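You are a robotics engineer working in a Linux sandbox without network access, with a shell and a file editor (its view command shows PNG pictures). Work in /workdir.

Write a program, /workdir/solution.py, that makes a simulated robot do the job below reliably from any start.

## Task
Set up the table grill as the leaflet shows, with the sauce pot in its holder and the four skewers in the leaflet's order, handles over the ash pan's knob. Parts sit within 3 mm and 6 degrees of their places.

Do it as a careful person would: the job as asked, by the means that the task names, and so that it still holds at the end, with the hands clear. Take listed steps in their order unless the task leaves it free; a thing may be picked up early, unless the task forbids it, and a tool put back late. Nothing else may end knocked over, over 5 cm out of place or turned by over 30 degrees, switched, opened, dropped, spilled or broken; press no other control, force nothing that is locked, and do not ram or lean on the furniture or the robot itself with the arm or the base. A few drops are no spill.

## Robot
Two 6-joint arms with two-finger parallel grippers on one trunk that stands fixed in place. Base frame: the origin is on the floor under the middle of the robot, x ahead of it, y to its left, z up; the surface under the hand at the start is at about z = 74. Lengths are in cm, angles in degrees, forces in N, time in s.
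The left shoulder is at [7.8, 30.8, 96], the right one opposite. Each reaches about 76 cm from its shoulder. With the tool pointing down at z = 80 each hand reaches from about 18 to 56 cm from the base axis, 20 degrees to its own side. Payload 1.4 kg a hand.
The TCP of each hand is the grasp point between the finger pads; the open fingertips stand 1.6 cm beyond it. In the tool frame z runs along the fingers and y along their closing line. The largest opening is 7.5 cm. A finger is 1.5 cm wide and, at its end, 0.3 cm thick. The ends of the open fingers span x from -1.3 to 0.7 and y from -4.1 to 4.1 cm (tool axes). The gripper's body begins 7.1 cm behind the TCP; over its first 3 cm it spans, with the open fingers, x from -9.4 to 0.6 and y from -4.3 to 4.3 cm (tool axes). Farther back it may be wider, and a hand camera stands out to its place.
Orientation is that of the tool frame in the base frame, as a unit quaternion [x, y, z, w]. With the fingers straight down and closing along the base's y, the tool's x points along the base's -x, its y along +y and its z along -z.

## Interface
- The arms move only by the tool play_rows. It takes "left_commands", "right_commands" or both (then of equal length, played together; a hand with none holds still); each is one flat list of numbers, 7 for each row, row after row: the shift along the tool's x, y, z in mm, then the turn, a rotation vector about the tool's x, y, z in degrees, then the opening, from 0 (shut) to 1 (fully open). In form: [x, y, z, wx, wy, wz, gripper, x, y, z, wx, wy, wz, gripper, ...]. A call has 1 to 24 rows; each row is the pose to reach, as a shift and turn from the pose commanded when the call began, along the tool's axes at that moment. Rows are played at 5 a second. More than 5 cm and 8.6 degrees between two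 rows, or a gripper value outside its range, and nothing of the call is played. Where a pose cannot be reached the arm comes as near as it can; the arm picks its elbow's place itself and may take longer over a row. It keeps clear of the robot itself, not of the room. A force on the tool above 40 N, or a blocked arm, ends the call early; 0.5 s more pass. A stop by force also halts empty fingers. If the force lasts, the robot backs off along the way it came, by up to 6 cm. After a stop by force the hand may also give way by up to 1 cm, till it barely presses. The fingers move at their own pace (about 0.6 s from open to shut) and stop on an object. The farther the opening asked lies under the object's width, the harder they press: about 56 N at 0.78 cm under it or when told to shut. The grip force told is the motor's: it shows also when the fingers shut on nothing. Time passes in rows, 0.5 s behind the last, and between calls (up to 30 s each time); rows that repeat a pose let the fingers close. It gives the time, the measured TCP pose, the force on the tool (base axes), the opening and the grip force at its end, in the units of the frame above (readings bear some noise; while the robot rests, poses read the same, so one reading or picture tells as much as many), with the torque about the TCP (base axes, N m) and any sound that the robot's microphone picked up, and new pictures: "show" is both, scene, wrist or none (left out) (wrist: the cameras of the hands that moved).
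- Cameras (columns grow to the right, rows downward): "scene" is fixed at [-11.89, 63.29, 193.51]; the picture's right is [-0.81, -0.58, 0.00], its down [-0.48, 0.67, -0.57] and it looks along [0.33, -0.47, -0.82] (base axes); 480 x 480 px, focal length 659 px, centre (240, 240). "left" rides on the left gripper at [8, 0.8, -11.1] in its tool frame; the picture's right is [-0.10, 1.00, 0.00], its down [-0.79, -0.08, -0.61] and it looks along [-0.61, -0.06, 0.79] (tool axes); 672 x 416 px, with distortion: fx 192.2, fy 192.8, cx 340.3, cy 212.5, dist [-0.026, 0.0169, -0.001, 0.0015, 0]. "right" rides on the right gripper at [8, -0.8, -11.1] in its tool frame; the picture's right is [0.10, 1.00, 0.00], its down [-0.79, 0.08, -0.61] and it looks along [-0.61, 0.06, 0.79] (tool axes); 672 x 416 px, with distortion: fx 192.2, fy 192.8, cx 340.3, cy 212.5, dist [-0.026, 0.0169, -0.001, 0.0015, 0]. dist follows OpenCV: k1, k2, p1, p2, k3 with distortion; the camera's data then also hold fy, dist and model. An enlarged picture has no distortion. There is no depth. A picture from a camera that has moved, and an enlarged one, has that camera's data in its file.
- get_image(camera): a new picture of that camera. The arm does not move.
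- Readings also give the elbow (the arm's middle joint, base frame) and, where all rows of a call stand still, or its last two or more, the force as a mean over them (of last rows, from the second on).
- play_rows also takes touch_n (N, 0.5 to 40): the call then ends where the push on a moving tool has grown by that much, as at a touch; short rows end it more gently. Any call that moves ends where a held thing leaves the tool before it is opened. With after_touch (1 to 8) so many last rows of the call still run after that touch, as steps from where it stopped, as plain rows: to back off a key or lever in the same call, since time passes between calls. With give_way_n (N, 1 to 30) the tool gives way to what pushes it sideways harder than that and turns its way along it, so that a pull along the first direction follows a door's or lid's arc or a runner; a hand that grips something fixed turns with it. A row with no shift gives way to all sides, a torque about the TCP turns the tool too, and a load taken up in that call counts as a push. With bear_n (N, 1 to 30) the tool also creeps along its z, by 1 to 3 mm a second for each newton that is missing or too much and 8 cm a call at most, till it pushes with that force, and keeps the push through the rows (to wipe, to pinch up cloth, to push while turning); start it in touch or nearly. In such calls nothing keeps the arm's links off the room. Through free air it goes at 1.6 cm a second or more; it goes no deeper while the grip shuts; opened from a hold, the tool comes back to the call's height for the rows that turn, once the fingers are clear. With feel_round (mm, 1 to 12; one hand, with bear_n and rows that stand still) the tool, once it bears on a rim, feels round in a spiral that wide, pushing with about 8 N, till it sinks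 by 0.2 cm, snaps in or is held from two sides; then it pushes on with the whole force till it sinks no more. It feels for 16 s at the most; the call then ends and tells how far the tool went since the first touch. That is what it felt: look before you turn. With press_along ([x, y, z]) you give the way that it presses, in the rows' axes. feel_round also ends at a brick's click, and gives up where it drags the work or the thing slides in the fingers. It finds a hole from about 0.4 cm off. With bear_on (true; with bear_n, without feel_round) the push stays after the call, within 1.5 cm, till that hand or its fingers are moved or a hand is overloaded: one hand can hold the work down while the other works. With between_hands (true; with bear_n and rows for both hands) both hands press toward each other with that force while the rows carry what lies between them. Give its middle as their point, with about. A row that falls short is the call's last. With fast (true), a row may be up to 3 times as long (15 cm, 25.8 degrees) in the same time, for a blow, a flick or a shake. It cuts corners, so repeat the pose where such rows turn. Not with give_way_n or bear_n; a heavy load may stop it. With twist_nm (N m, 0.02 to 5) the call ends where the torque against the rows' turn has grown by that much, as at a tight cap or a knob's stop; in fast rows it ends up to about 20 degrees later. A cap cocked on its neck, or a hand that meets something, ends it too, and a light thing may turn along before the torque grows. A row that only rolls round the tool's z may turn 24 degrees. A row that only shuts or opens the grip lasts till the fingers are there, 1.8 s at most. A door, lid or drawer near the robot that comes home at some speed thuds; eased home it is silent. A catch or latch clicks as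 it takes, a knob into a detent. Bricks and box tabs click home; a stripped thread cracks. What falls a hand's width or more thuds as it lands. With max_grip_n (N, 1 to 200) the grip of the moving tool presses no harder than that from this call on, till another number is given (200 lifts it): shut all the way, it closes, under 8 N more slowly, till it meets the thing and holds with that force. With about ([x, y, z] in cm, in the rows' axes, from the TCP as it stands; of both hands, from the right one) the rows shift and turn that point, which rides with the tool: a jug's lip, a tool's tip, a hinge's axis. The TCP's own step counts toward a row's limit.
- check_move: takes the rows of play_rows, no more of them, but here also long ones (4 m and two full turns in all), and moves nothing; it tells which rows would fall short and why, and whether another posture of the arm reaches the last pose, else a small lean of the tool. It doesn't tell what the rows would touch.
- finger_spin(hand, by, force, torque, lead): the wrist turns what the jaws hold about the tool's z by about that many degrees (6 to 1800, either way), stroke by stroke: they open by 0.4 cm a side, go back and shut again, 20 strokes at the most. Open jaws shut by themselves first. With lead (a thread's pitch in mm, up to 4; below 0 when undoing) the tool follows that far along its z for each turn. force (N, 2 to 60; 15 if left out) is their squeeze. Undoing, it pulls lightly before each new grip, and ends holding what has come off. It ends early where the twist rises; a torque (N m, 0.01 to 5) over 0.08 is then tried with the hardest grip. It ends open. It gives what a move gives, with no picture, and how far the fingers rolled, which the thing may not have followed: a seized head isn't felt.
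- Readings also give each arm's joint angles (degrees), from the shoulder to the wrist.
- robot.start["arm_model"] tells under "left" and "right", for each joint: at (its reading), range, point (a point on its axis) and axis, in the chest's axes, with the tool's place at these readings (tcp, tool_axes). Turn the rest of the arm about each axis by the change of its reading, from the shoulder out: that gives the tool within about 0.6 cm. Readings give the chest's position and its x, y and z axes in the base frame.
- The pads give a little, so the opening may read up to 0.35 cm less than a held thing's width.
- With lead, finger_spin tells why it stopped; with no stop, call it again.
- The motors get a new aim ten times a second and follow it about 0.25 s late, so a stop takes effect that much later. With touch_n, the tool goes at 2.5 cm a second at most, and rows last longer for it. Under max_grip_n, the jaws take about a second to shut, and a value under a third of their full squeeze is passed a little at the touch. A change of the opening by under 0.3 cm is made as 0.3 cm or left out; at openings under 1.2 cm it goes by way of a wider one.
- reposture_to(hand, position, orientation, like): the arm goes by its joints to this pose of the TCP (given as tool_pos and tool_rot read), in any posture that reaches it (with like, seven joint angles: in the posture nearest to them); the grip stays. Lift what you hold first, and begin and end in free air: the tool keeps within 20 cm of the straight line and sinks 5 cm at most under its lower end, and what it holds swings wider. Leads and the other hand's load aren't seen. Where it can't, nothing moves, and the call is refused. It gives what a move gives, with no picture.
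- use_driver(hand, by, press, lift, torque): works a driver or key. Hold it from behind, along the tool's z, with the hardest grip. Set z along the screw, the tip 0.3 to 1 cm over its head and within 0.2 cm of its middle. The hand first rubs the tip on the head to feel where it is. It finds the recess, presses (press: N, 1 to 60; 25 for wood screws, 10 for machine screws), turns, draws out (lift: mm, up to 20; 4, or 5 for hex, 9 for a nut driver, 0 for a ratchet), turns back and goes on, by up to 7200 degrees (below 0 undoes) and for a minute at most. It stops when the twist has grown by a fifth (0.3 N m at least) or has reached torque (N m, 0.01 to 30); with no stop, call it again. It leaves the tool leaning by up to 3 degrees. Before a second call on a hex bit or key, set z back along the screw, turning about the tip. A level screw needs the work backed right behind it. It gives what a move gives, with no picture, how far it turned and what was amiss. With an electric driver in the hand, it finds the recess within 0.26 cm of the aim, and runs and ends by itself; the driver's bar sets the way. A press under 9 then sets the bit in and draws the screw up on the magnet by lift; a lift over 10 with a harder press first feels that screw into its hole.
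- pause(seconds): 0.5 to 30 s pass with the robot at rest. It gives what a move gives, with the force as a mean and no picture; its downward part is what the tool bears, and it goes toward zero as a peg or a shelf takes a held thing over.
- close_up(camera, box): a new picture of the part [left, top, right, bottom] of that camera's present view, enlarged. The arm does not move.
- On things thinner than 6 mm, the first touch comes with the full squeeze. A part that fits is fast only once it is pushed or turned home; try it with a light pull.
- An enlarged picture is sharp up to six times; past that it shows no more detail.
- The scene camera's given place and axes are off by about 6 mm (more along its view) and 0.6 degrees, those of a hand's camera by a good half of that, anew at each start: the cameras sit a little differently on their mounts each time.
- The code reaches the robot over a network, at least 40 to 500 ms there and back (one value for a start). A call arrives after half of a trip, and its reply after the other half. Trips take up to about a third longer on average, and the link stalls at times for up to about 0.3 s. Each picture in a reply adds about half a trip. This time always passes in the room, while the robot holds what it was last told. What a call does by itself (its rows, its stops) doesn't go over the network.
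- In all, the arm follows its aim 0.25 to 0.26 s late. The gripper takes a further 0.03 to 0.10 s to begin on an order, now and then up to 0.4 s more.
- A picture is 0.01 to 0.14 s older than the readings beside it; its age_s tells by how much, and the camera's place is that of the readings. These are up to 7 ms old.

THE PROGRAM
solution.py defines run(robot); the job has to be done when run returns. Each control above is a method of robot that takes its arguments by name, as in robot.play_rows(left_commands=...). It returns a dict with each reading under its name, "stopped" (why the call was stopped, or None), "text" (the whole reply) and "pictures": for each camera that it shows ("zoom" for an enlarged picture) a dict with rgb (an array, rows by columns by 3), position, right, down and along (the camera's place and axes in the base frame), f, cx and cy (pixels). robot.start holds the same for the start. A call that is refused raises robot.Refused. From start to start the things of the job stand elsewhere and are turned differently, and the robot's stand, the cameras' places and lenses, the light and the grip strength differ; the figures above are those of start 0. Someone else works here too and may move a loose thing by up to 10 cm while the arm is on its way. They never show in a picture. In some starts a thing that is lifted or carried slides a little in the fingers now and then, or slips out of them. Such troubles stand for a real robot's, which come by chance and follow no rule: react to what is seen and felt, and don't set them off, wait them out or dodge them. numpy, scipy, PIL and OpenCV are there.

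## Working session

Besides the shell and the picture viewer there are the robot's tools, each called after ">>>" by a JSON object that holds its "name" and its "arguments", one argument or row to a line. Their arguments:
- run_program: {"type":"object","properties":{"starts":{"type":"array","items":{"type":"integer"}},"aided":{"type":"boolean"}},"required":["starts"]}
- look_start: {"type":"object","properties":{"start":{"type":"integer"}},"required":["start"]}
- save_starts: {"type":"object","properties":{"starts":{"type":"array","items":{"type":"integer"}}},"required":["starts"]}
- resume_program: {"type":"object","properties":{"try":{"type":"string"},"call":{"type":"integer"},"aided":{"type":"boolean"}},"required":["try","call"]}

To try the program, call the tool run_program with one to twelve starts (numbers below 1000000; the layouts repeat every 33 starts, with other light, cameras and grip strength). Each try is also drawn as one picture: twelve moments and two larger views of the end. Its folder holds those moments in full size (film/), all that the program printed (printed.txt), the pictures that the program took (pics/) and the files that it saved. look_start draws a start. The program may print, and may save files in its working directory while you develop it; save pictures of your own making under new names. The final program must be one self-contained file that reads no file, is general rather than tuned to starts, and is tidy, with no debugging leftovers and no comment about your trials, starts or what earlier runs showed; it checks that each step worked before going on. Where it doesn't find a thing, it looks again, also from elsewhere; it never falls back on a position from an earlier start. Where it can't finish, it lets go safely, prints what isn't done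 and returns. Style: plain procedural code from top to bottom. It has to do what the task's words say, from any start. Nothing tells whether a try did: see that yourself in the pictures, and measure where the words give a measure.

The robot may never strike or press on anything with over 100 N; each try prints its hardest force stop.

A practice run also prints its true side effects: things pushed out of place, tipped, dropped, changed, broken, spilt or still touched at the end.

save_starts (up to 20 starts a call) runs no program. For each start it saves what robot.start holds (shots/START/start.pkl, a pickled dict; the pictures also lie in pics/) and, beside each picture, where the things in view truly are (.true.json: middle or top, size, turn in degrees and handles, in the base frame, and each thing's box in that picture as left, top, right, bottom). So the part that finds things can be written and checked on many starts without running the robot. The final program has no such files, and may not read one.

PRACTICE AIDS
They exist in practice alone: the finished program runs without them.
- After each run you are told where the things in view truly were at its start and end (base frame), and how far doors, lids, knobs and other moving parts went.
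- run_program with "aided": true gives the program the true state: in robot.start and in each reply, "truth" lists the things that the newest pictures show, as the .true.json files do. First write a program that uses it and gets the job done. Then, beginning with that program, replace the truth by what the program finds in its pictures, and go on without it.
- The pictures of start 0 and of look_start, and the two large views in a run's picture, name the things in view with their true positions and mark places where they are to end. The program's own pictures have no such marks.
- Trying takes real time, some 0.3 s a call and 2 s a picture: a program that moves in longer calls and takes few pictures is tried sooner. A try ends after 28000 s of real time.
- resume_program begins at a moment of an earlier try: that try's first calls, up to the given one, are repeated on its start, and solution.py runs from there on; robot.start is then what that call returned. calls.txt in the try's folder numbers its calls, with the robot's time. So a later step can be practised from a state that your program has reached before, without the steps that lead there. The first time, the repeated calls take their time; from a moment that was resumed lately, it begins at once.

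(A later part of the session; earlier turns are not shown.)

```bash
cd /workdir; cat src/h_move.py src/i_look.py
```

```text
# ---------------------------------------------------------------- moving the arms
#
# job.aim[hand] is the pose last commanded. The joints stick within a band round their command; rocking the command across
# that band, by FRICTION degrees either way, makes them follow its middle.

FRICTION = np.array([0.45, 1.2, -1.0, -0.85, 0.62, 0.6])


def held_by(job, hand):
    return next((name for name in job.on if job.on[name] == hand), None)


def play(job, hand, aims, **options):
    """Command these poses, one row each; a call that is stopped raises RuntimeError."""
    for first in range(0, len(aims), 24):
        batch = aims[first:first + 24]
        rows = [np.r_[to_six(inv(job.aim[hand]) @ T) * [10, 10, 10, 1, 1, 1], job.opening[hand] / 7.5] for T in batch]
        job.reply = job.robot.play_rows(**{hand + "_commands": np.ravel(rows).tolist()}, **options)
        job.aim[hand] = read_pose(job.reply, hand) if "out of reach" in job.reply["text"] else batch[-1]
        if job.reply["stopped"]:
            job.aim[hand], load = read_pose(job.reply, hand), held_by(job, hand)
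            if load and "left the tool" in job.reply["stopped"]:
                lose(job, load)
            raise RuntimeError(f"the {hand} arm was stopped: {job.reply['stopped']}")


def aim_for(job, hand, T):
    """The command that brings the tool truly to this pose, or near it within the joints' limits."""
    return tool_at(hand, np.clip(joints_to(job, hand, T), LOW + 2, HIGH - 2))


def between(A, B, pace, turn):
    distance, angle = gap(A, B)
    count = int(max(distance / pace, angle / turn)) + 1
    return [blend(A, B, (k + 1) / count) for k in range(count)]


def rocked(hand, aims, sizes):
    signs = np.where(np.arange(len(aims)) % 4 < 2, 1.0, -1.0)
    band = FRICTION * [1, max(np.hypot(aims[-1][0, 3] - 6, aims[-1][1, 3] - 30 * SIDE[hand]) / 44, 1), 1, 1, 1, 1]
    return [tool_at(hand, joints_for(hand, T) + sign * size * band) for T, sign, size in zip(aims, signs, sizes)] + aims[-1:]


def settle(job, hand):
    """Bring a hand in free air to rest in the middle of its joints' bands."""
    play(job, hand, rocked(hand, [job.aim[hand]] * 14, np.linspace(1.7, 0.9, 14)))
    job.aim[hand] = read_pose(job.reply, hand)


def glide_to_aim(job, hand, aim, pace=0.3):
    path = between(job.aim[hand], aim, pace, 3 * pace)
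    play(job, hand, rocked(hand, path + [aim] * 12, np.r_[np.full(len(path), 1.25), np.linspace(1.5, 0.9, 12)]))


def glide(job, hand, T, pace=0.3):
    """Move the tool slowly and exactly along a straight line to a true pose."""
    glide_to_aim(job, hand, aim_for(job, hand, T), pace)


def miss(job, hand, T):
    """How far the ends of the load, or the fingertips, are from where this pose of the tool has them: sideways and in height."""
    load, points = held_by(job, hand), np.array([(1.0, 1, 0), (1, -1, 0), (-1, 1, 0), (-1, -1, 0)]) * 3
    if load:
        points = carry(job.place[load], SHAPES[load]["middle"] + points * np.ptp(SHAPES[load]["corners"], axis=0) / 7)
    off = carry(tool_pose(job, hand), points) - carry(T, points)
    return np.array([np.linalg.norm(off[:, :2], axis=1).max(), np.abs(off[:, 2]).max()])


def reach(job, hand, T, within, tries=4):
    """Glide to a true pose and take up what the joints lag behind, unless something holds the hand back."""
    for turn in range(tries):
        glide(job, hand, T, 0.5 if gap(tool_pose(job, hand), T)[0] > 3 else 0.3)
        lag = read_pose(job.reply, hand)[:3, 3] - job.aim[hand][:3, 3]
        TRACE('  reach', miss(job, hand, T), read_pose(job.reply, hand)[:3, 3] - job.aim[hand][:3, 3])
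        if np.all(miss(job, hand, T) < within) or np.linalg.norm([lag[0], lag[1], max(lag[2], lag[2] * -0.2)]) > 0.9:
            break
        job.aim[hand] = blend(job.aim[hand], read_pose(job.reply, hand), 0.7 if turn == 0 else 0.5)


def set_fingers(job, hand, opening, force=60):
    job.opening[hand] = opening
    play(job, hand, [job.aim[hand]] * 3, max_grip_n=force)
    return job.reply[hand + "_opening"]


def headroom(job, hand, tools, margin):
    """For each pose of the tool, how high the hand and its load are over what stands within a margin of them."""
    load = held_by(job, hand)
    points = spread_out(tools, np.vstack([BODY, finger_points(7.5)] + ([carry(job.place[load], SKIN[load])] if load else [])))
    return (points[..., 2] - under(relief(standing(job), margin), points)).min(1)


def travel(job, hand, T):
    """Take the hand and what it holds to a true pose, over everything that stands in the way."""
    a, b = joints_to(job, hand, tool_pose(job, hand)), joints_to(job, hand, T)
    path = np.array([corrected(hand, job.error[hand], q) for q in np.linspace(a, b, int(np.abs(b - a).max() / 2.5) + 2)])
    lifts = np.maximum((6.0 if held_by(job, hand) in FOODS else 4.5) - headroom(job, hand, path, 2.4), 0)
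    lifts = np.minimum(np.maximum.accumulate(lifts), np.maximum.accumulate(lifts[::-1])[::-1])
    steps = np.abs(np.arange(len(path))[:, None] - np.arange(len(path)))
    lifts = np.maximum((lifts - np.maximum(steps - 3, 0)).max(1), 0)
    aims = [job.aim[hand]]
    for k, P in enumerate([shift(0, 0, lift) @ P for lift, P in zip(lifts, path)] + [T]):
        aims += between(aims[-1], aim_for(job, hand, P), 2.0 if k in (0, len(path)) else 3.0, 6.0)
        aims += aims[-1:] * 2 * (k in (0, len(path) - 1))
    job.travelled.add(hand)
    play(job, hand, aims[1:])


WORKSPACE = wire([box(-12, 18, -14, 7, 2, 15)], 7)
OPEN_HAND = hull(hand_solids(7.5, 0.5))


def overlooks(job, hand, T):
    """Whether the empty hand in this pose is out of the way and its camera has the whole grill in plain view."""
    if "grill" not in job.place or held_by(job, hand) or T[1, 3] * SIDE[hand] < 41 or T[2, 3] < 97:
        return False
    camera, points = T @ job.mount[hand], carry(where(job, "grill"), WORKSPACE)
    return np.mean(in_frame(job.lens[hand], carry(inv(camera), points), 25) & ~hidden(camera[:3, 3], points, [(OPEN_HAND, T)])) > 0.9


def stand_by(job, hand):
    """Take a hand out of the other's way, if it can be to where it overlooks the grill."""
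    if overlooks(job, hand, tool_pose(job, hand)):
        return
    side, best = SIDE[hand], aimed(hand, (22, 50 * SIDE[hand], 100))
    tools = np.array([shift(x, 46 * side, z) @ spin(2, -side * heading) @ spin(0, -side * lean) @ spin(1, -tilt) @ DOWN
                      for x in (24, 30, 36) for z in (102, 107) for heading in (-20, 0, 20, 40) for lean in (0, 15) for tilt in (10, 25, 40)])
    costs = reach_cost(job, hand, tools, 0) - (tools @ job.mount[hand])[:, 2, 3] / 5 + np.where(headroom(job, hand, tools, 4) > 5, 0, np.inf)
    for k in np.argsort(costs)[:np.isfinite(costs).sum()]:
        if overlooks(job, hand, tools[k] @ spin(1, -3)) and overlooks(job, hand, tools[k] @ spin(1, 3)):
            best = tools[k]
            break
    if np.any(np.array(gap(tool_pose(job, hand), best)) > (5, 10)):
        travel(job, hand, best)


def go(job, hand, T):
    stand_by(job, OTHER[hand])
    travel(job, hand, T)
    settle(job, hand)
# ---------------------------------------------------------------- looking

TILES = ([0, 0, 336, 208], [336, 0, 672, 208])
VIEW_SLACK = np.array([0.6, 0.6, 0.6, 1.5, 1.5, 1.5])


def zoom(job, hand, window):
    return job.robot.close_up(camera=hand, box=[int(side) for side in window])["pictures"]["zoom"]


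def cover_of(job, hand, tool):
    """What the two hands hide from this one's camera, in its tool's frame."""
    other = inv(tool) @ tool_pose(job, OTHER[hand])
    return hull(hand_solids(job.reply[hand + "_opening"], 0.25)
                + [carry(other, solid) for solid in hand_solids(job.reply[OTHER[hand] + "_opening"], 0.25) + CAMERA_SOLIDS])


def take_view(job, hand, windows, whole=True):
    shots = ([job.robot.get_image(camera=hand)["pictures"][hand]] if whole else []) + [zoom(job, hand, window) for window in windows]
    tool = tool_pose(job, hand)
    return {"hand": hand, "joints": read_joints(job.reply, hand), "tool": tool, "guess": tool, "slack": VIEW_SLACK,
            "cover": cover_of(job, hand, tool), "pictures": [prepare(shot, job.mount[hand]) for shot in shots]}


def window_on(job, hand, points, least=170):
    """The part of the hand's picture that shows these points."""
    pixels = project(job.lens[hand], carry(inv(tool_pose(job, hand) @ job.mount[hand]), points))
    low, high = np.clip([pixels.min(0) - 12, pixels.max(0) + 12], 0, [672, 416])
    size = np.array([1, 416 / 672]) * np.clip(np.max((high - low) * [1, 672 / 416]), least, 400)
    corner = np.clip((low + high - size) / 2, 0, [672, 416] - size)
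    return [*corner, *(corner + size)]


def outline_points(job, hand, names):
    """Points on the named things that the hand does not hide from its camera."""
    tool = tool_pose(job, hand)
    points = np.vstack([carry(where(job, name), SKIN[name]) for name in names])
    seen = carry(inv(tool @ job.mount[hand]), points)
    shown = in_frame(job.lens[hand], seen) & (seen[:, 1] < 0.25 * seen[:, 2])
    return points[shown] if shown.any() else points


def align(job, view, pictures):
    """The view's tool, turned so that the edges of the things on the table lie about where the pictures have edges."""
    camera, steps = view["tool"] @ pictures[0]["mount"], np.arange(-4, 4.1, 0.5)
    turns = np.array(list(itertools.product(steps, steps, (-2, -1, 0, 1, 2))))
    R, scores, total = Rotation.from_rotvec(turns, degrees=True).as_matrix().astype(np.float32), 0, 1e-6
    for picture in pictures:
        rows = []
        for name, T in standing(job, job.lost):
            index = edges_in_view(picture, camera, SHAPES[name], T, blockers_of(job, view, [name]))
            seen, _, _, lengths = edge_lines(picture, inv(camera) @ T, SHAPES[name], index)
            rows += list(np.c_[seen, SHAPES[name]["runs"][index] @ (inv(camera) @ T)[:3, :3].T, lengths * (0.3 if name == "grate" else 1)])
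        if len(rows) > 30:
            rows = np.array(rows, np.float32)
            length = rows[:, 6].sum()
            rows = rows[np.searchsorted(np.cumsum(rows[:, 6]), (np.arange(300) + 0.5) / 300 * length)]
            scores += edge_scores(picture, 1 if picture["f"] < 300 else 2, rows[:, :3] @ R, rows[:, 3:6] @ R).mean(1) * length
            total += length
    return camera @ pose(R[np.argmax(scores / total - 0.002 * np.sum(turns ** 2, 1))]) @ inv(pictures[0]["mount"])


def register(job, view, pictures, tries=6):
    """Find the pose of the view's tool among the things on the table, as they are known."""
    names = [name for name, _ in standing(job, job.lost)]
    rigid, rng, best = {name: [0.01] * 6 for name in names}, np.random.default_rng(0), (-1, view["tool"])
    for k in range(tries):
        start = {**view, "tool": view["guess"] @ shift(*rng.normal(0, 0.6 * (k > 0), 3)), "pictures": pictures}
        start["tool"] = start["tool"] if k == 1 else align(job, start, pictures)
        poses, shares = match(job, [start], names, (0.7, 0.6, 0.5, 0.4, 0.3, 0.25), slack=rigid)
        mark = sum(share * length for share, length in shares.values()) / (sum(length for _, length in shares.values()) + 1)
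        best = max(best, (mark, poses[0]), key=lambda pair: pair[0])
        if mark > 0.7:
            break
    TRACE('  register', k, best[0], to_six(inv(view["guess"]) @ best[1]))
    view["tool"] = best[1]


def follow_lean(job, views, name, share):
    """Allow for a rail leaning in the grill's sockets, or standing upright again, if the views fit clearly better that way."""
    seat, found = nearest_seat(job, name), [(max(share + 0.1, 0.42), job.place[name])]
    for angle, handicap in ((0, 0), (-7.5, 0.05), (7.5, 0.05)):
        job.place[name] = seat @ shift(0, 0, 1.1) @ spin(0, angle) @ shift(0, 0, -1.1)
        poses, shares = match(job, steadied(views, 0.005), [name], (0.2, 0.15, 0.1, 0.08), slack={name: (0.1, 0.08, 0.05, 1.5, 0.1, 0.4)})
        found.append((shares.get(name, [0])[0] - handicap, inv(poses["grill"]) @ poses[name]))
    best, job.place[name] = max(found, key=lambda trial: trial[0])
    if best > found[0][0]: TRACE('  LEAN', name, np.array([t[0] for t in found]), to_six(inv(seat) @ job.place[name]))
    return best > found[0][0]


def follow_slide(job, views, name):
    """Allow for a held thing having slid or swung between the fingers, if the views fit clearly better that way."""
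    views, held, tool = steadied(views, 0.005), job.place[name], views[0]["tool"]
    slides = np.array([shift(x, 0, z) @ spin(1, a) for x in np.arange(-0.9, 1, 0.3) for z in np.arange(-0.9, 1.6, 0.3) for a in np.arange(-30, 31, 2)])
    poses, found = tool @ slides @ held, []
    for T in [tool @ held, *poses[best_apart(poses, edge_votes(job, views, name, poses, 1), 3, 0.8, 5)]]:
        job.place[name] = inv(tool) @ T
        slack = {name: (0.3, 0.03, 0.3, 0.3, 3, 0.3)} if found else None
        fitted, shares = match(job, views, [name], (0.3, 0.25, 0.2, 0.15, 0.1, 0.08), slack=slack)
        share, length = shares.get(name, (0, 0))
        found.append((share - 0.05 * gap(inv(held), inv(fitted[name]) @ tool)[0], length, inv(tool) @ fitted[name]))
        if found[0][0] > 0.72:
            break
    share, length, _ = found[0]
    better = [trial for trial in found if trial[0] > max(share + 0.05, 0.45) and trial[1] > max(0.7 * length, 350)]
    job.place[name] = max(better, key=lambda trial: trial[0])[2] if better else held
    if better: TRACE('  SLID', name, np.array([t[0] for t in found]), to_six(job.place[name] @ inv(held)))
    return bool(better)


def take_views(job, hand, focus):
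    """A view with a close-up of the focus; at the grill, the other hand adds one from where it stands by."""
    views, other = [take_view(job, hand, [window_on(job, hand, outline_points(job, hand, focus))])], OTHER[hand]
    if any(name in with_load(job, "grill") for name in focus) and overlooks(job, other, tool_pose(job, other)):
        points = np.vstack([carry(where(job, name), SKIN[name]) for name in {"grill", *focus}])
        views.append(take_view(job, other, [window_on(job, other, points, 112)], other in job.travelled))
    return views


def look(job, hand, focus):
    """Improve all poses by new views of the focus; things that are not where they were are sought in them.

    Returns the names of the things that they show in their known places.
    """
    views, load = take_views(job, hand, focus), held_by(job, hand)
    names, fine = [name for name in job.place if name not in job.lost], (0.5, 0.4, 0.3, 0.25, 0.2, 0.15, 0.1, 0.08)
    for again in (False, True):
        for view in views[::-1]:
            doubt = min(0.15 + np.abs(view["joints"] - job.last_seen_at.get(view["hand"], 999)).max() / 60, 0.6)
            if view["hand"] in job.travelled or again and view["hand"] == hand:
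                doubt, view["slack"] = 1.0, VIEW_SLACK
                register(job, view, view["pictures"][:1 if view["hand"] == hand else 2], 4)
            view["slack"] = VIEW_SLACK * doubt
        slack = {name: slack_of(job, name, doubt) for name in names}
        poses, shares = match(job, views, names, fine, slack=slack)
        fitted = [{**view, "tool": poses[k]} for k, view in enumerate(views)]
        changed = [follow_lean(job, fitted, name, shares[name][0]) for name in RAILS
                   if job.on.get(name) == "grill" and load != "grill" and name in shares and shares[name][0] < 0.55 and shares[name][1] > 600]
        if load and load != "grill" and shares.get(load, (0, 0))[0] < 0.72:
            changed.append(follow_slide(job, fitted, load))
        if any(changed):
            poses, shares = match(job, fitted, names, fine[2:], slack=slack)
        seen = [name for name in shares if shares[name][0] > (0.3 if name in (*RAILS, "skewer rest") else 0.42)]
        if set(focus) <= {*seen, load} or doubt == 1:
            break
    missed = [name for name, (share, length) in shares.items() if name not in seen and (name in focus or share < 0.22 and length > 700)]
    if missed:
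        poses, _ = match(job, fitted, seen, (0.3, 0.2, 0.1, 0.08), slack=slack)
    adopt(job, views, poses, seen)
    for view in views:
        learn_error(job, view)
        job.travelled.discard(view["hand"])
    job.unsure -= set(seen) & set(focus)
    TRACE_LOOK(job, views, shares, focus)
    for name in missed:
        if job.on[name] is None or name in focus and job.on[name] in ("rail stand", "skewer rest"):
            job.lost.update(with_load(job, name))
            seek(job, views, name)
    return seen


def seek(job, views, name):
    """Search the views for a lost thing near its last place, and for what it carried."""
    if enter(job, views, name, job.place.get(name) if job.on.get(name) is None else where(job, name)):
        job.lost -= set(with_load(job, name))
    return name in job.place and name not in job.lost


def viewpoint(job, target, turn=0):
    """The hand and the tool's pose for a good view of a point on the table; turn picks among several."""
    hand = "left" if (target[1] > -4) != (turn % 3 == 2 and abs(target[1]) < 25) else "right"
    hand = OTHER[hand] if held_by(job, hand) else hand
    away = unit(np.r_[target[:2] - [6, 30 * SIDE[hand]], 0])
    tools = np.array([aimed(hand, np.r_[(target - away * back)[:2], z], tilt, (0, 30, 0, -30)[turn % 4])
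                      for back in np.arange(-4, 40, 4.0) for z in (96, 100, 104) for tilt in (0, 10, 20, 30)])
    seen = (np.linalg.inv(tools @ job.mount[hand]) @ np.r_[target, 1])[:, :3]
    cost = np.abs(seen[:, 1] / seen[:, 2] + 0.33) * 8 + np.abs(np.linalg.norm(seen, axis=1) - 36) / 8 + reach_cost(job, hand, tools, 0)
    cost[headroom(job, hand, tools, 4) < 3] = np.inf
    return hand, tools[cost.argmin()]


def search(job, name):
    """Look for a thing from several sides: round its last place if it had one, and else all over the table."""
    last = [where(job, name)[:3, 3] * [1, 1, 0] + [0, 0, TABLE]] * 3 if name in job.place else []
    for turn, target in enumerate(last + [np.array([x, y, TABLE]) for x, y in ((45, -45), (45, -8), (45, 30), (65, 15), (65, -30), (30, -20))]):
        hand, T = viewpoint(job, target, turn if turn < len(last) else 0)
        job.opening[hand] = 7.5
        go(job, hand, T)
        view = take_view(job, hand, TILES)
        register(job, view, view["pictures"])
        improve(job, [view])
        learn_error(job, view)
        if enter(job, [view], name) if turn >= len(last) else seek(job, [view], name):
            job.lost -= set(with_load(job, name))
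            return
    raise RuntimeError(f"the {name} is not to be found")


def learn_mount(job, hand, pictures):
    """Where the camera truly sits on the hand, from close-ups of the open fingertips."""
    ties = [(None, "tool", np.eye(4), [0.001] * 6), (None, "tips", np.eye(4), (0.3, 0.3, 0.3, 0.05, 0.05, 0.05))]
    poses, shares = fit({"tool": np.eye(4), "tips": np.eye(4)}, ties, [(picture, "tool", "tips", FINGERTIPS, ()) for picture in pictures],
                        (0.35, 0.3, 0.25, 0.2, 0.15, 0.1, 0.07, 0.05))
    TRACE('mount', hand, to_six(poses["tips"]), shares)
    if shares["tips"][0] > 0.4:
        job.mount[hand] = inv(poses["tips"]) @ job.mount[hand]


def survey(job, sideways):
    """Find the things from two poses of each hand. Returns the views."""
    near, far = [], []
    for hand in SIDE:
        views, tips = [], []
        for x, z, tilt in ((27, 105, 12), (42, 108, 24)):
            go(job, hand, shift(x, sideways * SIDE[hand], z) @ spin(1, -tilt) @ DOWN)
            views.append(take_view(job, hand, TILES, False))
            tips.append(prepare(zoom(job, hand, [230, 160, 450, 296]), job.mount[hand]))
        learn_mount(job, hand, tips)
        for picture in views[0]["pictures"] + views[1]["pictures"]:
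            picture["mount"] = job.mount[hand]
        learn_wood(job, views[0])
        near.append(views[0])
        far.append(views[1])
    TRACE_SAVE('survey', job, (near, far))
    return take_in(job, near, far)


def take_in(job, near, far):
    views = anchor(job, [{**view, "slack": (0.5, 0.5, 0.5, 3, 3, 3)} for view in far])
    if views:
        improve(job, views, (0.6, 0.5, 0.4, 0.3, 0.3, 0.2))
        for view in views:
            learn_error(job, view)
        for view in near:
            if view["hand"] in job.last_seen_at:
                view["tool"] = view["guess"] = corrected(view["hand"], job.error[view["hand"]], view["joints"])
                view["slack"] = (0.3, 0.3, 0.3, 0.8, 0.8, 0.8)
                register(job, view, view["pictures"])
                views.append(view)
        improve(job, views)
        for name in ("ash pan", "rail stand", "skewer rest", "grate", "pot", "leaflet", *RAILS, *FOODS):
            enter(job, views, name)
    return views


# The foods' printed colours against the paper: brightness, red over green and green over blue (logarithms).
PRINTED = {"sausage": (-0.8, 0.45, 0.05), "maize": (-0.65, 0.2, 0.45), "pepper": (-0.9, -0.15, 0.2), "cheese": (-0.25, 0.02, 0.12)}


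def printed_order(job, view, picture):
    """The four foods from left to right in the leaflet's last panel, and how badly their colours fit."""
    u, w = np.meshgrid(np.arange(7, 26, 0.1), np.arange(15, -1, -0.1))
    seen = carry(inv(view["tool"] @ picture["mount"]) @ where(job, "leaflet") @ BOARD, np.stack([u, 0 * u, w], -1))
    shown = in_frame(picture, seen)
    if shown.mean() < 0.4:
        return np.inf, None
    tint = tints(sample(picture["tones"][0], project(picture, seen)))
    paper = shown & (tint[..., 0] > np.percentile(tint[shown][:, 0], 50))
    patches = cv2.blur(tint - np.median(tint[paper], 0), (5, 13)) + 9 * ~shown[..., None]
    misfit = {food: np.sum(((patches - colour) / [0.3, 0.1, 0.1]) ** 2, -1) for food, colour in PRINTED.items()}
    best = min((sum(misfit[food][:, k * step:k * step + 130] for k, food in enumerate(order)).min(), order)
               for order in itertools.permutations(FOODS) for step in range(12, 18))
    TRACE('order', best)
    return best


def read_order(job, views):
    """Read the skewers' order in these views; where they don't show it clearly, look at the leaflet from other places."""
    for turn in range(7):
        readings = [printed_order(job, view, picture) for view in views for picture in view["pictures"]]
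        misfit, order = min(readings, key=lambda reading: reading[0], default=(np.inf, None))
        if misfit < 3 + 0.7 * turn:
            return order
        panel = carry(where(job, "leaflet") @ BOARD, [(u, 0, w) for u in (7, 24) for w in (0, 15)])
        hand, T = viewpoint(job, panel.mean(0), turn)
        go(job, hand, T)
        views = [take_view(job, hand, [window_on(job, hand, panel)])]
        register(job, views[0], views[0]["pictures"][:1])
        improve(job, views)
    raise RuntimeError("the leaflet cannot be read")
```

```bash
cd /workdir; cat src/j_work.py
```

```text
# ---------------------------------------------------------------- taking things and letting them go

def goal(job, hand, base, T, rise=0.0):
    """The tool's pose that brings its load, or the empty tool, above the pose T on a base thing (None for the table)."""
    load = held_by(job, hand)
    return shift(0, 0, rise) @ (where(job, base) @ T if base else T) @ (inv(job.place[load]) if load else np.eye(4))


def home_in(job, hand, base, T, rise, within, tries=3):
    """Move to that goal, then look and correct. within and the result: the miss sideways and in height."""
    for _ in range(tries):
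        if joint_room(joints_to(job, hand, goal(job, hand, base, T, rise))) < 0:
            raise RuntimeError(f"the {hand} arm does not reach far enough")
        reach(job, hand, goal(job, hand, base, T, rise), np.array(within) * 0.8, 3)
        blocked = miss(job, hand, goal(job, hand, base, T, rise))[1] > 0.7
        watch(job, hand, [name for name in (base, held_by(job, hand)) if name])
        left = miss(job, hand, goal(job, hand, base, T, rise))
        TRACE('home', base, held_by(job, hand), rise, left)
        if np.all(left < within) or blocked:
            break
    return left


def watch(job, hand, focus):
    """Look, and make sure that the things in focus are where they should be."""
    seen = look(job, hand, focus)
    for name in focus:
        if name not in seen and job.on[name] != hand:
            raise RuntimeError(f"the {name} is not seen where it was")


def close_on(job, hand, name, grasp):
    job.opening[hand], job.grasp[hand], job.attempt = grasp["opening"], grasp, (name, hand, grasp["number"])
    go(job, hand, goal(job, hand, name, grasp["pose"], 7))
    watch(job, hand, [name])
    home_in(job, hand, name, grasp["pose"], 3.6, (0.4, 0.7), 2)
    if home_in(job, hand, name, grasp["pose"], 0, (0.22, 0.35)).max() > 0.7:
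        raise RuntimeError(f"the fingers do not get round the {name}")
    off = to_six(inv(tool_pose(job, hand)) @ where(job, name) @ grasp["pose"])
    width = set_fingers(job, hand, 0, 18 if name == "pot" else 60)
    TRACE('closed', name, width, off)
    if not grasp["width"] - 0.5 < width < grasp["width"] + 0.35:
        set_fingers(job, hand, grasp["opening"])
        raise RuntimeError(f"the fingers did not get the {name}")
    put(job, name, hand, from_six(off * [1, 0, 1, 0, 1, 0]) @ inv(grasp["pose"]))
    job.handled.add(name)


def pick(job, hand, name, grasp):
    if job.on[name] != hand:
        close_on(job, hand, name, grasp)
        glide(job, hand, shift(0, 0, 3.5) @ tool_pose(job, hand), 0.25)


def let_go(job, hand, base, T):
    """Open the fingers, with the load at the pose T on a base thing, and draw the hand up."""
    name = held_by(job, hand)
    put(job, name, base, T)
    job.unsure.add(name)
    set_fingers(job, hand, job.grasp[hand]["release"])
    glide(job, hand, shift(0, 0, 4.5) @ tool_pose(job, hand), 0.4)
    set_fingers(job, hand, 7.5)
    if name not in look(job, hand, [name, base] if base else [name]) and job.on[name] == base:
        lose(job, name)


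def set_down(job, hand, spot):
    go(job, hand, goal(job, hand, None, spot, 6))
    watch(job, hand, [held_by(job, hand)])
    home_in(job, hand, None, spot, 1.2, (0.7, 0.6), 2)
    glide(job, hand, goal(job, hand, None, spot, -0.4))
    let_go(job, hand, None, spot)


# ---------------------------------------------------------------- the parts into their places

ENTRY = {"grate": 4.6, "pot": 0.9, **dict.fromkeys(RAILS, 2.25), **dict.fromkeys(FOODS, 1.8)}


def look_from_beside(job, hand, seat, rise):
    """Hold the load beside the grill, where it does not hide it, and look."""
    tools = np.array([goal(job, hand, "grill", shift(0, y, 0) @ seat, rise) for y in (-11, 11, -7, 7, 0)])
    cameras = carry(inv(where(job, "grill")), (tools @ job.mount[hand])[:, :3, 3])
    costs = np.minimum(reach_cost(job, hand, tools, 0), 20) + np.abs(cameras[:, 1]) / 8 + [0, 0, 2, 2, 5]
    go(job, hand, tools[np.argmin(costs + 50 * (headroom(job, hand, tools, 2.4) < 2))])
    watch(job, hand, ["grill", held_by(job, hand)])


def put_home(job, hand, base, seat):
    """Centre the load, which is in its opening, just over its seat and let it go. Returns whether it got there."""
    name = held_by(job, hand)
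    if name != "pot" and home_in(job, hand, base, seat, 0.35, (0.25 if name in RAILS else 0.14, 0.3), 4)[1] > 0.6:
        return False
    if name in ("pot", *RAILS):
        glide(job, hand, goal(job, hand, base, seat, -0.15), 0.15)
    let_go(job, hand, base, seat)
    return True


def lower_into(job, hand, base, seat):
    """Bring the load down into its seat: over the opening, a little way in, and then home."""
    name = held_by(job, hand)
    if name == "grate":
        look_from_beside(job, hand, seat, ENTRY[name] + 3.5)
    else:
        go(job, hand, goal(job, hand, base, seat, ENTRY[name] + (6 if name in FOODS else 4)))
        watch(job, hand, [base, name])
    for _ in range(4):
        home_in(job, hand, base, seat, ENTRY[name] + 1.0, (0.2, 0.5))
        if home_in(job, hand, base, seat, max(ENTRY[name] - 1.0, 0), (0.5, 0.55), 1)[1] < 0.55 and put_home(job, hand, base, seat):
            return
    raise RuntimeError(f"the {name} does not go into its place")


def straighten(job, name):
    """Grasp a part that is nearly in its place and set it right there."""
    seat, (cost, hand, k) = nearest_seat(job, name), cheapest(lifting_costs(job, name))
    if not np.isfinite(cost):
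        raise RuntimeError(f"the {name} cannot be grasped")
    close_on(job, hand, name, GRASPS[name][k])
    if not put_home(job, hand, "grill", seat):
        raise RuntimeError(f"the {name} does not go into its place")


def rack_costs(job, name):
    """The rack of a rail or skewer, its free seats, and the cost of each hand's each grasp for setting the part in each."""
    rack = "rail stand" if name in RAILS else "skewer rest"
    seats = np.array(seats_on(job, name, rack))
    return rack, seats, grasp_costs(job, name, where(job, rack) @ seats, surroundings(standing(job, [name])), "release")


def put_away(job, hand):
    """Set the hand's load down in a safe place: in its rack if it has one, or else on the table."""
    name = held_by(job, hand)
    if name in (*RAILS, *FOODS):
        rack, seats, costs = rack_costs(job, name)
        costs = costs[list(SIDE).index(hand), job.grasp[hand]["number"]]
        if np.isfinite(costs.min()) or name in RAILS:
            return lower_into(job, hand, rack, seats[costs.argmin()])
    cost, _, _, spot = parking(job, name, np.zeros(job.setbacks[name].shape + (1,)))
    if not np.isfinite(cost):
        raise RuntimeError(f"there is no room to set the {name} down")
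    return set_down(job, hand, spot)


def take_off(job, name):
    """Take a skewer off the grill again."""
    cost, hand, k = cheapest(lifting_costs(job, name) + np.minimum(rack_costs(job, name)[2].min(2), 10))
    if not np.isfinite(cost):
        raise RuntimeError(f"the {name} cannot be grasped")
    job.settled.discard(name)
    pick(job, hand, name, GRASPS[name][k])
    put_away(job, hand)


def slide_in_pan(job, hand, seat):
    """Feed the ash pan into its slot till it lies there by itself; where its edge catches, try a little higher or lower."""
    before = shift(0, -PAN_START, 0) @ seat
    go(job, hand, goal(job, hand, "grill", before, 10))
    watch(job, hand, ["grill", "ash pan"])
    home_in(job, hand, "grill", before, 2.5, (0.7, 0.9), 2)
    for rise in (0.4, 0.65, 0.15, 0.5):
        home_in(job, hand, "grill", before, rise, (0.3, 0.2), 4)
        if all(home_in(job, hand, "grill", shift(0, -out, 0) @ seat, rise, (0.5, 0.45), 2)[0] < 0.7 for out in (10.8, PAN_STOP)):
            glide(job, hand, goal(job, hand, "grill", shift(0, -PAN_STOP, 0) @ seat, -0.1))
            return let_go(job, hand, "grill", shift(0, -PAN_STOP, 0) @ seat)
        glide(job, hand, goal(job, hand, "grill", shift(0, -0.8, 0) @ before, 0.4))
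        watch(job, hand, ["grill", "ash pan"])
    raise RuntimeError("the ash pan does not go into its slot")


def pan_push(job):
    """The best way to push the ash pan's knob: the hand, and the tool's poses on the grill before and after the push."""
    knob = carry(job.place["ash pan"], (0, -3.28, 1.5))
    lead, grill, grids = shift(0, min(knob[1], -9.8) + 8.3, min(knob[2] - 2.9, 0)), where(job, "grill"), surroundings(standing(job, ["ash pan"]))
    pushes = np.array([pinch((0, -10.25, 4.1), heading, tilt) for heading in (0, 180) for tilt in (0, 12, 24, 35)])
    costs = [sum(reach_cost(job, hand, tools) + crowding(grids, tools, 0) for tools in (grill @ lead @ pushes, grill @ pushes))
             + np.tile([0, 0.3, 0.6, 0.9], 2) for hand in SIDE]
    cost, hand, k = cheapest(np.array(costs))
    if not np.isfinite(cost):
        raise RuntimeError("the ash pan's knob is out of reach")
    return hand, lead @ pushes[k], pushes[k]


def push_pan(job):
    """Push the ash pan home by its knob, with the fingers shut."""
    hand, before, after = pan_push(job)
    job.opening[hand] = 0
    go(job, hand, goal(job, hand, "grill", before, 6))
    watch(job, hand, ["grill", "ash pan"])
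    home_in(job, hand, "grill", before, 0, (0.5, 0.35), 2)
    for beyond in (0.5, 1.1, 1.8):
        glide(job, hand, goal(job, hand, "grill", shift(0, beyond, 0) @ after), 0.25)
        lag = (inv(where(job, "grill")) @ tool_pose(job, hand))[1, 3] - after[1, 3]
        job.place["ash pan"] = shift(0, -6.5 + min(lag, 0), 1.4)
        job.unsure.add("ash pan")
        seen = look(job, hand, ["grill", "ash pan"])
        TRACE('push', beyond, lag, to_six(job.place["ash pan"]))
        if "ash pan" in seen and job.place["ash pan"][1, 3] > -6.62:
            break
    glide(job, hand, goal(job, hand, "grill", shift(0, -1.5, 0) @ after))
    if "ash pan" not in seen:
        lose(job, "ash pan")


def misplacement(job, name):
    """How far a part on the grill is from its nearest seat: along the grill's axes in cm, and in degrees."""
    T, seat, middle = job.place[name], nearest_seat(job, name), SHAPES[name]["middle"] * (name not in FOODS)
    return np.r_[carry(T, middle) - carry(seat, middle), gap(seat, T)[1]]


def seated(job, name, allowance=0.0):
    """Whether a part is in its place. The limit grows with each placing, so that doubts about a part do not hold up the rest."""
    if job.on.get(name) != "grill" or name in job.lost:
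        return False
    x, y, z, angle = misplacement(job, name)
    limit = allowance + 0.03 * job.placings[name] + (0.13 if name == "ash pan" else 0.17 if name in ("grate", *FOODS) else 0.25)
    return np.hypot(x * (name != "ash pan"), y) < limit and abs(z) < limit + (-0.05 if name == "maize" else 0.06) and angle < 3.5 + 1.5 * job.placings[name]


# ---------------------------------------------------------------- dragging the grill, and a grate that lies too far away

def level_grill(job, hand):
    """The pinched grill stays flat while the fingers swing on its wall. Enter that, and return their swing in degrees."""
    true, known, first = (np.degrees(np.arctan2(up[0], -up[2])) for up in
                          (tool_pose(job, hand)[2], job.place["grill"][:, 2], job.grasp[hand]["pose"][2]))
    job.place["grill"] = spin(1, known - true) @ job.place["grill"]
    return first - true


def drag_grill(job, way):
    """Pull the grill by a wall along as much of its way as one grasp allows. The command leads by what the soft arm lags."""
    total = np.cumsum(grasp_costs(job, "grill", way, surroundings(standing(job, ["grill"]))) + job.setbacks["grill"][..., None], 2)
    steps = np.isfinite(total).sum(2)
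    mean = np.take_along_axis(total, np.maximum(steps - 1, 0)[..., None], 2)[..., 0] / np.maximum(steps, 1)
    _, hand, k = cheapest(np.where(steps > 1, mean + 0.5 * (len(way) - steps) + 2 * (steps < len(way)), np.inf))
    count = steps[list(SIDE).index(hand), k]
    if count < 2:
        raise RuntimeError("the grill is out of reach")
    close_on(job, hand, "grill", GRASPS["grill"][k])
    for n, T in enumerate([*way[1:count], *[way[count - 1]] * 4]):
        swing, reading = level_grill(job, hand), read_pose(job.reply, hand)
        if n >= count - 1 and np.all(np.array(gap(T, resting(where(job, "grill")))) < (0.8, 3)):
            break
        target = T @ inv(resting(where(job, "grill"))) @ tool_pose(job, hand) @ spin(1, 0.7 * swing)
        step = aim_for(job, hand, target) @ inv(reading)
        if gap(job.aim[hand], reading)[0] > 7:
            break
        glide_to_aim(job, hand, step @ job.aim[hand], 0.5)
        level_grill(job, hand)
        if n % 3 == 2:
            look(job, hand, ["grill"])
        TRACE('drag', n, to_six(inv(T) @ where(job, "grill")), 'lag', to_six(inv(job.aim[hand]) @ read_pose(job.reply, hand)), swing, job.reply[hand + "_force"])
    glide_to_aim(job, hand, read_pose(job.reply, hand), 0.5)
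    level_grill(job, hand)
    look(job, hand, ["grill"])
    let_go(job, hand, None, resting(where(job, "grill")))
    if np.all(np.array(gap(way[0], where(job, "grill"))) < (0.7, 3)):
        raise RuntimeError("the grill does not move")


def ready_grill(job):
    """Bring the grill toward where its slot is free and all its places are within reach. Returns whether that was needed."""
    plan = grill_plan(job)
    if plan is None:
        raise RuntimeError("there is no room to work at the grill")
    way, moves = plan
    job.chores += len(way) > 1 or len(moves) > 0
    TRACE('plan', len(way), to_six(way[-1]), [m[:2] for m in moves])
    for name, hand, grasp, spot in moves:
        pick(job, hand, name, grasp)
        set_down(job, hand, spot)
    if len(way) > 1:
        drag_grill(job, way)
    return len(way) > 1 or len(moves) > 0


def grate_pull(job):
    """The best way to draw the grate nearer: the hand, its pose with a fingertip on the table between two bars, and the pull."""
    here, others = where(job, "grate"), standing(job, ["grate"])
    clear, grids, best = distances(relief(others) > TABLE + 0.1), surroundings(others), (np.inf,)
    gaps = carry(here, [(1.805 * k, y, 0) for k in range(-5, 6) for y in (-3.6, 3.6)])
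    leans = [(30, 0), (38, 0), (45, 0), (50, -45), (50, 45)]
    for hand in SIDE:
        hooks = np.array([aimed(hand, p, tilt, roll) for tilt, roll in leans for p in gaps])
        tips = spread_out(hooks, finger_points(0))
        arms = np.tile(gaps, (len(leans), 1)) - here[:3, 3]
        hooks[:, :3, 3] += here[:3, 3] + arms - tips[np.arange(len(tips)), tips[..., 2].argmin(1)]
        hooking = reach_cost(job, hand, hooks, 3) + crowding(grids, shift(0, 0, 0.3) @ hooks, 0) + np.repeat([0, 0.1, 0.5, 2, 2], len(gaps))
        for heading in np.arange(120, 241, 10) if np.isfinite(hooking).any() else ():
            toward = spin(2, heading)[:3, 0]
            way = np.array([shift(*toward * d) @ here for d in np.arange(2, 15.0, 2)])
            room = np.minimum.accumulate(under(clear, spread_out(way, footprint("grate"))).min(1))
            lifting = np.minimum(grasp_costs(job, "grate", way, grids).min((0, 1)), np.hypot(way[:, 0, 3] - 6, np.abs(way[:, 1, 3]) - 30) / 4)
            costs = np.where(room > 1, lifting + np.maximum(5 - room, 0) / 2 + np.arange(len(room)) / 12, np.inf)
            pull = way[costs.argmin(), :3, 3] - here[:3, 3]
            ends = shift(*pull + 0.3 * UP) @ hooks
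            total = (costs.min() + hooking + reach_cost(job, hand, ends, 3) + crowding(grids, ends, 0)
                     + np.abs(np.cross(arms, toward)[:, 2]) / 2 - arms @ toward / 10)
            best = min(best, (total.min(), hand, hooks[total.argmin()], pull), key=lambda option: option[0])
    if len(best) == 1:
        raise RuntimeError("the grate is out of reach")
    TRACE('pull', best[0], best[1], to_six(inv(here) @ best[2]), best[3])
    return best[1:]


def draw_grate(job):
    """Draw the grate nearer with the tips of the shut fingers between its bars."""
    hand, hook, pull = grate_pull(job)
    hook, job.opening[hand] = inv(where(job, "grate")) @ hook, 0
    go(job, hand, goal(job, hand, "grate", hook, 5))
    watch(job, hand, ["grate"])
    home_in(job, hand, "grate", hook, 1.5, (0.45, 0.4), 2)
    start = goal(job, hand, "grate", hook)
    glide(job, hand, shift(0, 0, -0.4) @ start)
    step = -1.4 * UP
    for _ in range(4):
        play(job, hand, between(job.aim[hand], shift(*step) @ job.aim[hand], 0.5, 3))
        step = unit(pull) * ((start[:3, 3] + pull - tool_pose(job, hand)[:3, 3]) @ unit(pull) + 1)
        if step @ unit(pull) < 0.7:
            break
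    glide_to_aim(job, hand, read_pose(job.reply, hand), 0.5)
    glide(job, hand, shift(0, 0, 6) @ tool_pose(job, hand), 0.5)
    job.place["grate"] = shift(*pull) @ where(job, "grate")
    lose(job, "grate")
```

```bash
cd /workdir; cat src/z_run.py dev/trace.py; cat dev/tr.sh dev/judge.py dev/lean.py dev/show2.py
```

```text
# ---------------------------------------------------------------- the job, step by step

THINGS = ("grill", "ash pan", "rail stand", "skewer rest", "grate", "pot", "leaflet", *RAILS, *FOODS)


def new_job(robot):
    start = robot.start
    job = SimpleNamespace(robot=robot, reply=start, on={}, place={}, lost=set(), unsure=set(), handled=set(), grasp={}, wood={},
                          last_seen_at={}, views=[], travelled=set(SIDE), attempt=None, order=None, table=None, chores=0, settled=set(), checked=set())
    job.placings = dict.fromkeys(PARTS, 0)
    job.setbacks = {name: np.zeros((2, len(grasps))) for name, grasps in GRASPS.items()}
    job.aim = {hand: read_pose(start, hand) for hand in SIDE}
    job.opening = {hand: 7.5 for hand in SIDE}
    job.error = {hand: np.zeros(12) for hand in SIDE}
    job.doubt = {hand: np.diag(ERROR_AT_FIRST ** 2) for hand in SIDE}
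    start = {**start, "pictures": start.get("pictures") if start["t"] < 1 else {h: robot.get_image(camera=h)["pictures"][h] for h in SIDE}}  # TRACE
    job.mount = {hand: inv(job.aim[hand]) @ given_pose(start["pictures"][hand]) for hand in SIDE}
    job.lens = {hand: {"f": shot["f"], "centre": np.array([shot["cx"], shot["cy"]]), "size": np.array(shot["rgb"].shape[1::-1])}
                for hand, shot in start["pictures"].items()}
    TRACE_START(job)
    return job


def find_all(job):
    """Find every thing, the part of the table that they surely have under them, and the skewers' order."""
    for sideways in (26, 14, 36):
        job.views = job.views or survey(job, sideways)
    if not job.views:
        raise RuntimeError("the grill is not to be found")
    for name in THINGS:
        if name not in job.place:
            search(job, name)
    corners = np.vstack([carry(where(job, name), SHAPES[name]["corners"]) for name in job.place if name not in ("leaflet", *FOODS)])
    job.table = corners[:, 0].min() - 2, corners[:, 0].max(), corners[:, 1].min() - 2, corners[:, 1].max() + 2
    job.order = read_order(job, job.views)
    job.views = []  # TRACE


def bring(job, name):
    """Take a part one step further toward its place."""
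    for hand in SIDE:
        if held_by(job, hand) not in (None, name):
            return put_away(job, hand)
    for food in FOODS[::-1]:
        if job.on[food] == "grill" and name in RAILS:
            return take_off(job, food)
    if name == "ash pan" and job.on[name] == "grill":
        return push_pan(job)
    if job.on[name] == "grill" and np.all(np.abs(misplacement(job, name)) < (0.8, 0.8, 0.5, 40)) and job.placings[name] % 3:
        return straighten(job, name)
    if name == "ash pan" and job.on[name] is None and ready_grill(job):
        return None
    cost, hand, grasp, seat, spot = route(job, name)
    TRACE('bring', name, cost, hand, grasp["number"], spot is None)
    if np.isfinite(cost):
        pick(job, hand, name, grasp)
        if seat is None:
            return set_down(job, hand, spot)
        return slide_in_pan(job, hand, seat) if name == "ash pan" else lower_into(job, hand, "grill", seat)
    far = name == "grate" and job.on[name] is None and not np.isfinite(lifting_costs(job, name, ["grill"]).min())
    if job.on[name] is None and not far and ready_grill(job):
        return None
    if name == "grate" and job.on[name] is None:
        return draw_grate(job)
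    raise RuntimeError(f"the {name} cannot be brought to its place")


def inspect(job):
    """Look over the grill, so that a part that was disturbed after its placing is noticed and done again."""
    covered = ["grate"] + list(RAILS) * (FOODS[0] in job.settled)
    parts = doubted = [name for name in PARTS if name in job.settled and name not in covered]
    job.unsure.update(doubted)
    for turn in range(3):
        hand, T = viewpoint(job, carry(where(job, "grill"), (0, -3, 9)), turn)
        go(job, hand, T)
        seen = look(job, hand, ["grill", *doubted])
        doubted = [name for name in doubted if name not in seen]
        if set(doubted) <= {"ash pan"}:
            break
    for name in set(doubted) - {"ash pan"}:
        lose(job, name)
    job.settled -= {name for name in parts if not seated(job, name, 0.06)}
    TRACE('inspected', *[f'{name[:5]} {misplacement(job, name)}' for name in PARTS if job.on[name] == "grill"])


def next_step(job):
    """Do the next thing that the job needs. Returns whether there was one."""
    if job.order is None:
        find_all(job)
    job.settled -= job.lost - set(with_load(job, "grill")) | {name for name in RAILS if not seated(job, name, 0.2) and "grill" not in job.lost}
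    name = next((name for name in PARTS if name not in job.settled), None)
    TRACE_STATE(job, name)
    needed = ("grill", "rail stand", "skewer rest", *PARTS) if name == "ash pan" else ("grill", job.on.get(name), name)
    lost = [thing for thing in needed if thing in job.lost]
    if lost:
        search(job, lost[0])
    elif name in (FOODS[0], None) and name not in job.checked:
        inspect(job)
        job.checked.add(name)
    elif name and seated(job, name):
        job.settled.add(name)
    elif name:
        job.checked.discard(None)
        if name == "maize" and job.on[name] == "grill" and misplacement(job, name)[2] > 0.15:
            job.place[name] = job.place[name] @ spin(1, 30)
        bring(job, name)
        job.placings[name] += job.on[name] == "grill"
        TRACE('done', name, misplacement(job, name) if job.on[name] == "grill" else None)
    else:
        return False
    return True


def recover(job):
    """After a setback: mark the grasp that was tried, let the grill go, draw both hands up and put a troublesome load down."""
    if job.attempt:
        name, hand, number = job.attempt
        job.setbacks[name][list(SIDE).index(hand), number] += 2
    for hand in SIDE:
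        if held_by(job, hand) == "grill":
            let_go(job, hand, None, resting(where(job, "grill")))
        if tool_pose(job, hand)[2, 3] < TABLE + 20:
            glide(job, hand, shift(0, 0, 5) @ tool_pose(job, hand), 0.4)
        if held_by(job, hand) and not job.attempt:
            put_away(job, hand)


def clear_hand(job, hand):
    """Leave a hand empty and out of the way; a load that finds no better place is lowered till it rests on something."""
    if held_by(job, hand) and not tried(job, put_away, hand) and held_by(job, hand):
        tried(job, play, hand, between(job.aim[hand], shift(0, 0, TABLE + 1 - job.aim[hand][2, 3]) @ job.aim[hand], 0.5, 5), touch_n=8)
        if held_by(job, hand):
            lose(job, held_by(job, hand))
        set_fingers(job, hand, 5.5)
    stand_by(job, hand)


def tried(job, action, *arguments, **options):
    """Run an action and tell whether it went through; a setback is printed."""
    try:
        action(job, *arguments, **options)
    except (RuntimeError, job.robot.Refused) as setback:
        print("Setback:", setback)
        TRACE('TROUBLE', setback)
        return False
    return True


def work(job):
    while job.steps_left > 0:
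        job.attempt, job.steps_left = None, job.steps_left - 1
        if not next_step(job):
            return


def run(robot):
    job = new_job(robot)
    job.steps_left = 70
    TRACE_RESUME(job)
    for _ in range(TROUBLES):
        if tried(job, work):
            break
        tried(job, recover)
    for hand in sorted(SIDE, key=lambda hand: held_by(job, hand) is None):
        tried(job, clear_hand, hand)
    undone = [name for name in PARTS if name not in job.settled]
    print("Not in place: " + ", ".join(undone) if undone else "The grill is set up.")


TROUBLES = 12
# development only
import pickle as _pk, time as _tm, sys as _sys, copy as _cp
_sys.path.insert(0,'/workdir/dev')
np.set_printoptions(precision=2,suppress=True,linewidth=220)
_T0=_tm.time(); _N=[0]; _TRUTH={}; _CALLS=[0]; _JOB=[None]
def TRACE(*a):
    t=_JOB[0].reply['t'] if _JOB[0] else 0
    open('trace.txt','a').write('[%d %.0f %.0f] '%(_CALLS[0],t,_tm.time()-_T0)+' '.join(('%.2f'%x if isinstance(x,(float,np.floating)) else str(x)) for x in a)+'\n')
class _Spy:
    def __init__(s,r): s.r=r; s.start=r.start; s.Refused=r.Refused
    def __getattr__(s,k):
        def f(**kw):
            _CALLS[0]+=1; r=getattr(s.r,k)(**kw)
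            if r.get('truth') is not None and k=='get_image': _TRUTH['now']=r['truth'] if _TRUTH.get('fresh',1) else _TRUTH['now']+[t for t in r['truth'] if t not in _TRUTH['now']]; _TRUTH['fresh']=0
            if k=='play_rows': _TRUTH['fresh']=1
            if r.get('sound'): TRACE('SOUND',r['sound'])
            elif k=='play_rows':
                extra=[l for l in r['text'].split('\n') if l and not l.startswith(('stops so far','t:','left_','right_','chest','left joints allow','right joints allow'))]
                if extra: TRACE('TEXT',extra)
            return r
        return f
def TRACE_START(job): job.robot=_Spy(job.robot); _JOB[0]=job
def _slim(v): return {**v,'pictures':[{k:x for k,x in p.items() if k in('rgb','f','centre','mount','size')} for p in v['pictures']]}
def _state(job): return {k:_cp.deepcopy(v) for k,v in vars(job).items() if k not in('robot','reply','lens')}|{'reply':{k:v for k,v in job.reply.items() if k not in('pictures',)},'lens':{h:{k:p[k] for k in('f','centre','size')} for h,p in job.lens.items()}}
def TRACE_SAVE(tag,job,views):
    _pk.dump((_state(job),[[_slim(v) for v in vs] for vs in views],_TRUTH.get('now')),open(f'{tag}.pkl','wb'))
def TRACE_STATE(job,tag): _pk.dump(_state(job),open(f'state_{_CALLS[0]}.pkl','wb')); TRACE('STATE',tag)
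def TRACE_LOOK(job,views,shares,focus):
    view=views[0]
    from mot1 import true_poses
    _N[0]+=1; o=''
    tr=_TRUTH.get('now')
    if tr:
        W=true_poses(tr); ref=[n for n in focus if n in W and n not in RAILS and job.on[n] not in SIDE]; ref.sort(key=lambda n:n!='grill')
        for n in focus:
            for t in tr:
                if ref and n!=ref[0]:
                    for m,T in true_poses([t]).items():
                        if (m==n or (m in RAILS and n in RAILS)):
                            X=inv(W[ref[0]])@T; Y=inv(where(job,ref[0]))@where(job,n)
                            mid=np.r_[SHAPES[n]['middle'],1]; c=(inv(W[ref[0]])@np.r_[t['centre'],1])[:3]; d=(Y@mid)[:3]-c
                            if np.linalg.norm(d)<2.5: o+=f' | {n} true {c} err {d} yaw {(yaw_of(Y)-yaw_of(X)+90)%180-90:.1f} tilt {t["tilt"]} est {np.degrees(np.arccos(min(1,Y[2,2]))):.1f}'
    TRACE('look',_N[0],''.join(v['hand'][0] for v in views),'corr %.2f %.1f'%gap(view['guess'],view['tool']),' '.join('%s%s %.2f/%d'%('*'*(n in focus),n[:5],*shares[n]) for n in shares if n in focus or (shares[n][0]<0.5 and shares[n][1]>200)),o)
    st=_state(job); vs=[_slim(v) for v in views]
    for p in [p for v in vs for p in v['pictures']]: p['rgb']=cv2.imencode('.jpg',p['rgb'],[1,95])[1]
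    v=vs[0]; v['more']=vs[1:]
    _pk.dump((st,v,tr),open(f'look{_N[0]}.pkl','wb'))
def TRACE_RESUME(job):
    import os
    if job.reply['t']>1 and os.path.exists('/workdir/dev/resume.pkl'):
        st=_pk.load(open('/workdir/dev/resume.pkl','rb'))
        for k,v in st.items():
            if k not in('reply',): setattr(job,k,v)
#!/bin/bash
# tr.sh RUN START [from to]: compact trace;  with a 5th arg: full
f=/workdir/runs/$(printf %03d $1)_start$2/trace.txt
awk -v a=${3:-0} -v b=${4:-99999} '{c=substr($1,2)+0; if(c>=a&&c<=b)print}' $f | if [ -n "$5" ]; then grep -v "  reach" | cut -c1-${W:-230}; else grep -E "STATE|bring|done|TROUBLE|closed|SOUND|TEXT|plan|SLID|pull|inspected" | cut -c1-170; fi
# judge.py RUN: worst offsets at the last look of each start
from lib import *
import glob,re
for d in sorted(glob.glob(f'/workdir/runs/{int(sys.argv[1]):03d}_*')):
    N=sorted(int(re.findall(r'look(\d+)',f)[0]) for f in glob.glob(d+'/look*.pkl'))
    if not N: print(d[-8:],'no looks'); continue
    st,v,tr=pickle.load(open(f'{d}/look{N[-1]}.pkl','rb')); W=true_poses(tr); o=[]
    if 'grill' not in W: print(d[-8:],'no grill'); continue
    for t in tr:
        p=(inv(W['grill'])@np.r_[t['centre'],1])[:3]; n=t['name']; k=n.split()[0]
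        s={'ash':(0,-2.15,2.8),'fire':(0,0,6.2),'notched':(0,5*np.sign(p[1]),10),'sauce':(16,0,7.2)}.get(k)
        if k in FOODS: s=(SLOTS[st['order'].index(k)],-3.45,11.73)
        if s is None: continue
        e=np.linalg.norm(p-s); tilt=min(t['tilt'],180-t['tilt'])
        o.append('%s %.2f%s'%(k[:4],e,' t%d'%tilt if tilt else '')+('!!' if e>0.29 or tilt>4 else ''))
    print(d[-8:],' | '.join(o),len(o))
from lib import *
run=int(sys.argv[1])
for s in sys.argv[2:]:
  last=None
  for n in range(1,250):
    try: st,v,tr=pickle.load(open(f'/workdir/runs/{run:03d}_start{s}/look{n}.pkl','rb'))
    except: break
    W=true_poses(tr)
    if 'grill' not in W: continue
    P=lambda t:(inv(W['grill'])@np.r_[t['centre'],1])[:3]
    r=sorted((round(P(t)[1]),t['tilt']) for t in tr if 'notched' in t['name'] and np.linalg.norm(P(t)[:2])<8 and t['centre'][2]<84.3)
    h=[k for k,h in st['on'].items() if h in SIDE]
    if r!=last and r: print(s,n,r,h,[(P(t),t['tilt']) for t in tr if h and t['name'].startswith(h[0])]); last=r
from lib import *
run,s=sys.argv[1:3];ims=[];lab=[]
for n in sys.argv[3:]:
    job,v,tr=load_look(run,int(s),n.rstrip('rw'));k=0 if 'w' in n else 1
    ims.append(v['pictures'][k]['rgb'][::-1,::-1,::-1] if 'r' in n else draw(job,v)[k][::-1,::-1]);lab.append(n)
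mont(ims,2,'/workdir/view/a.png',1,lab)
```

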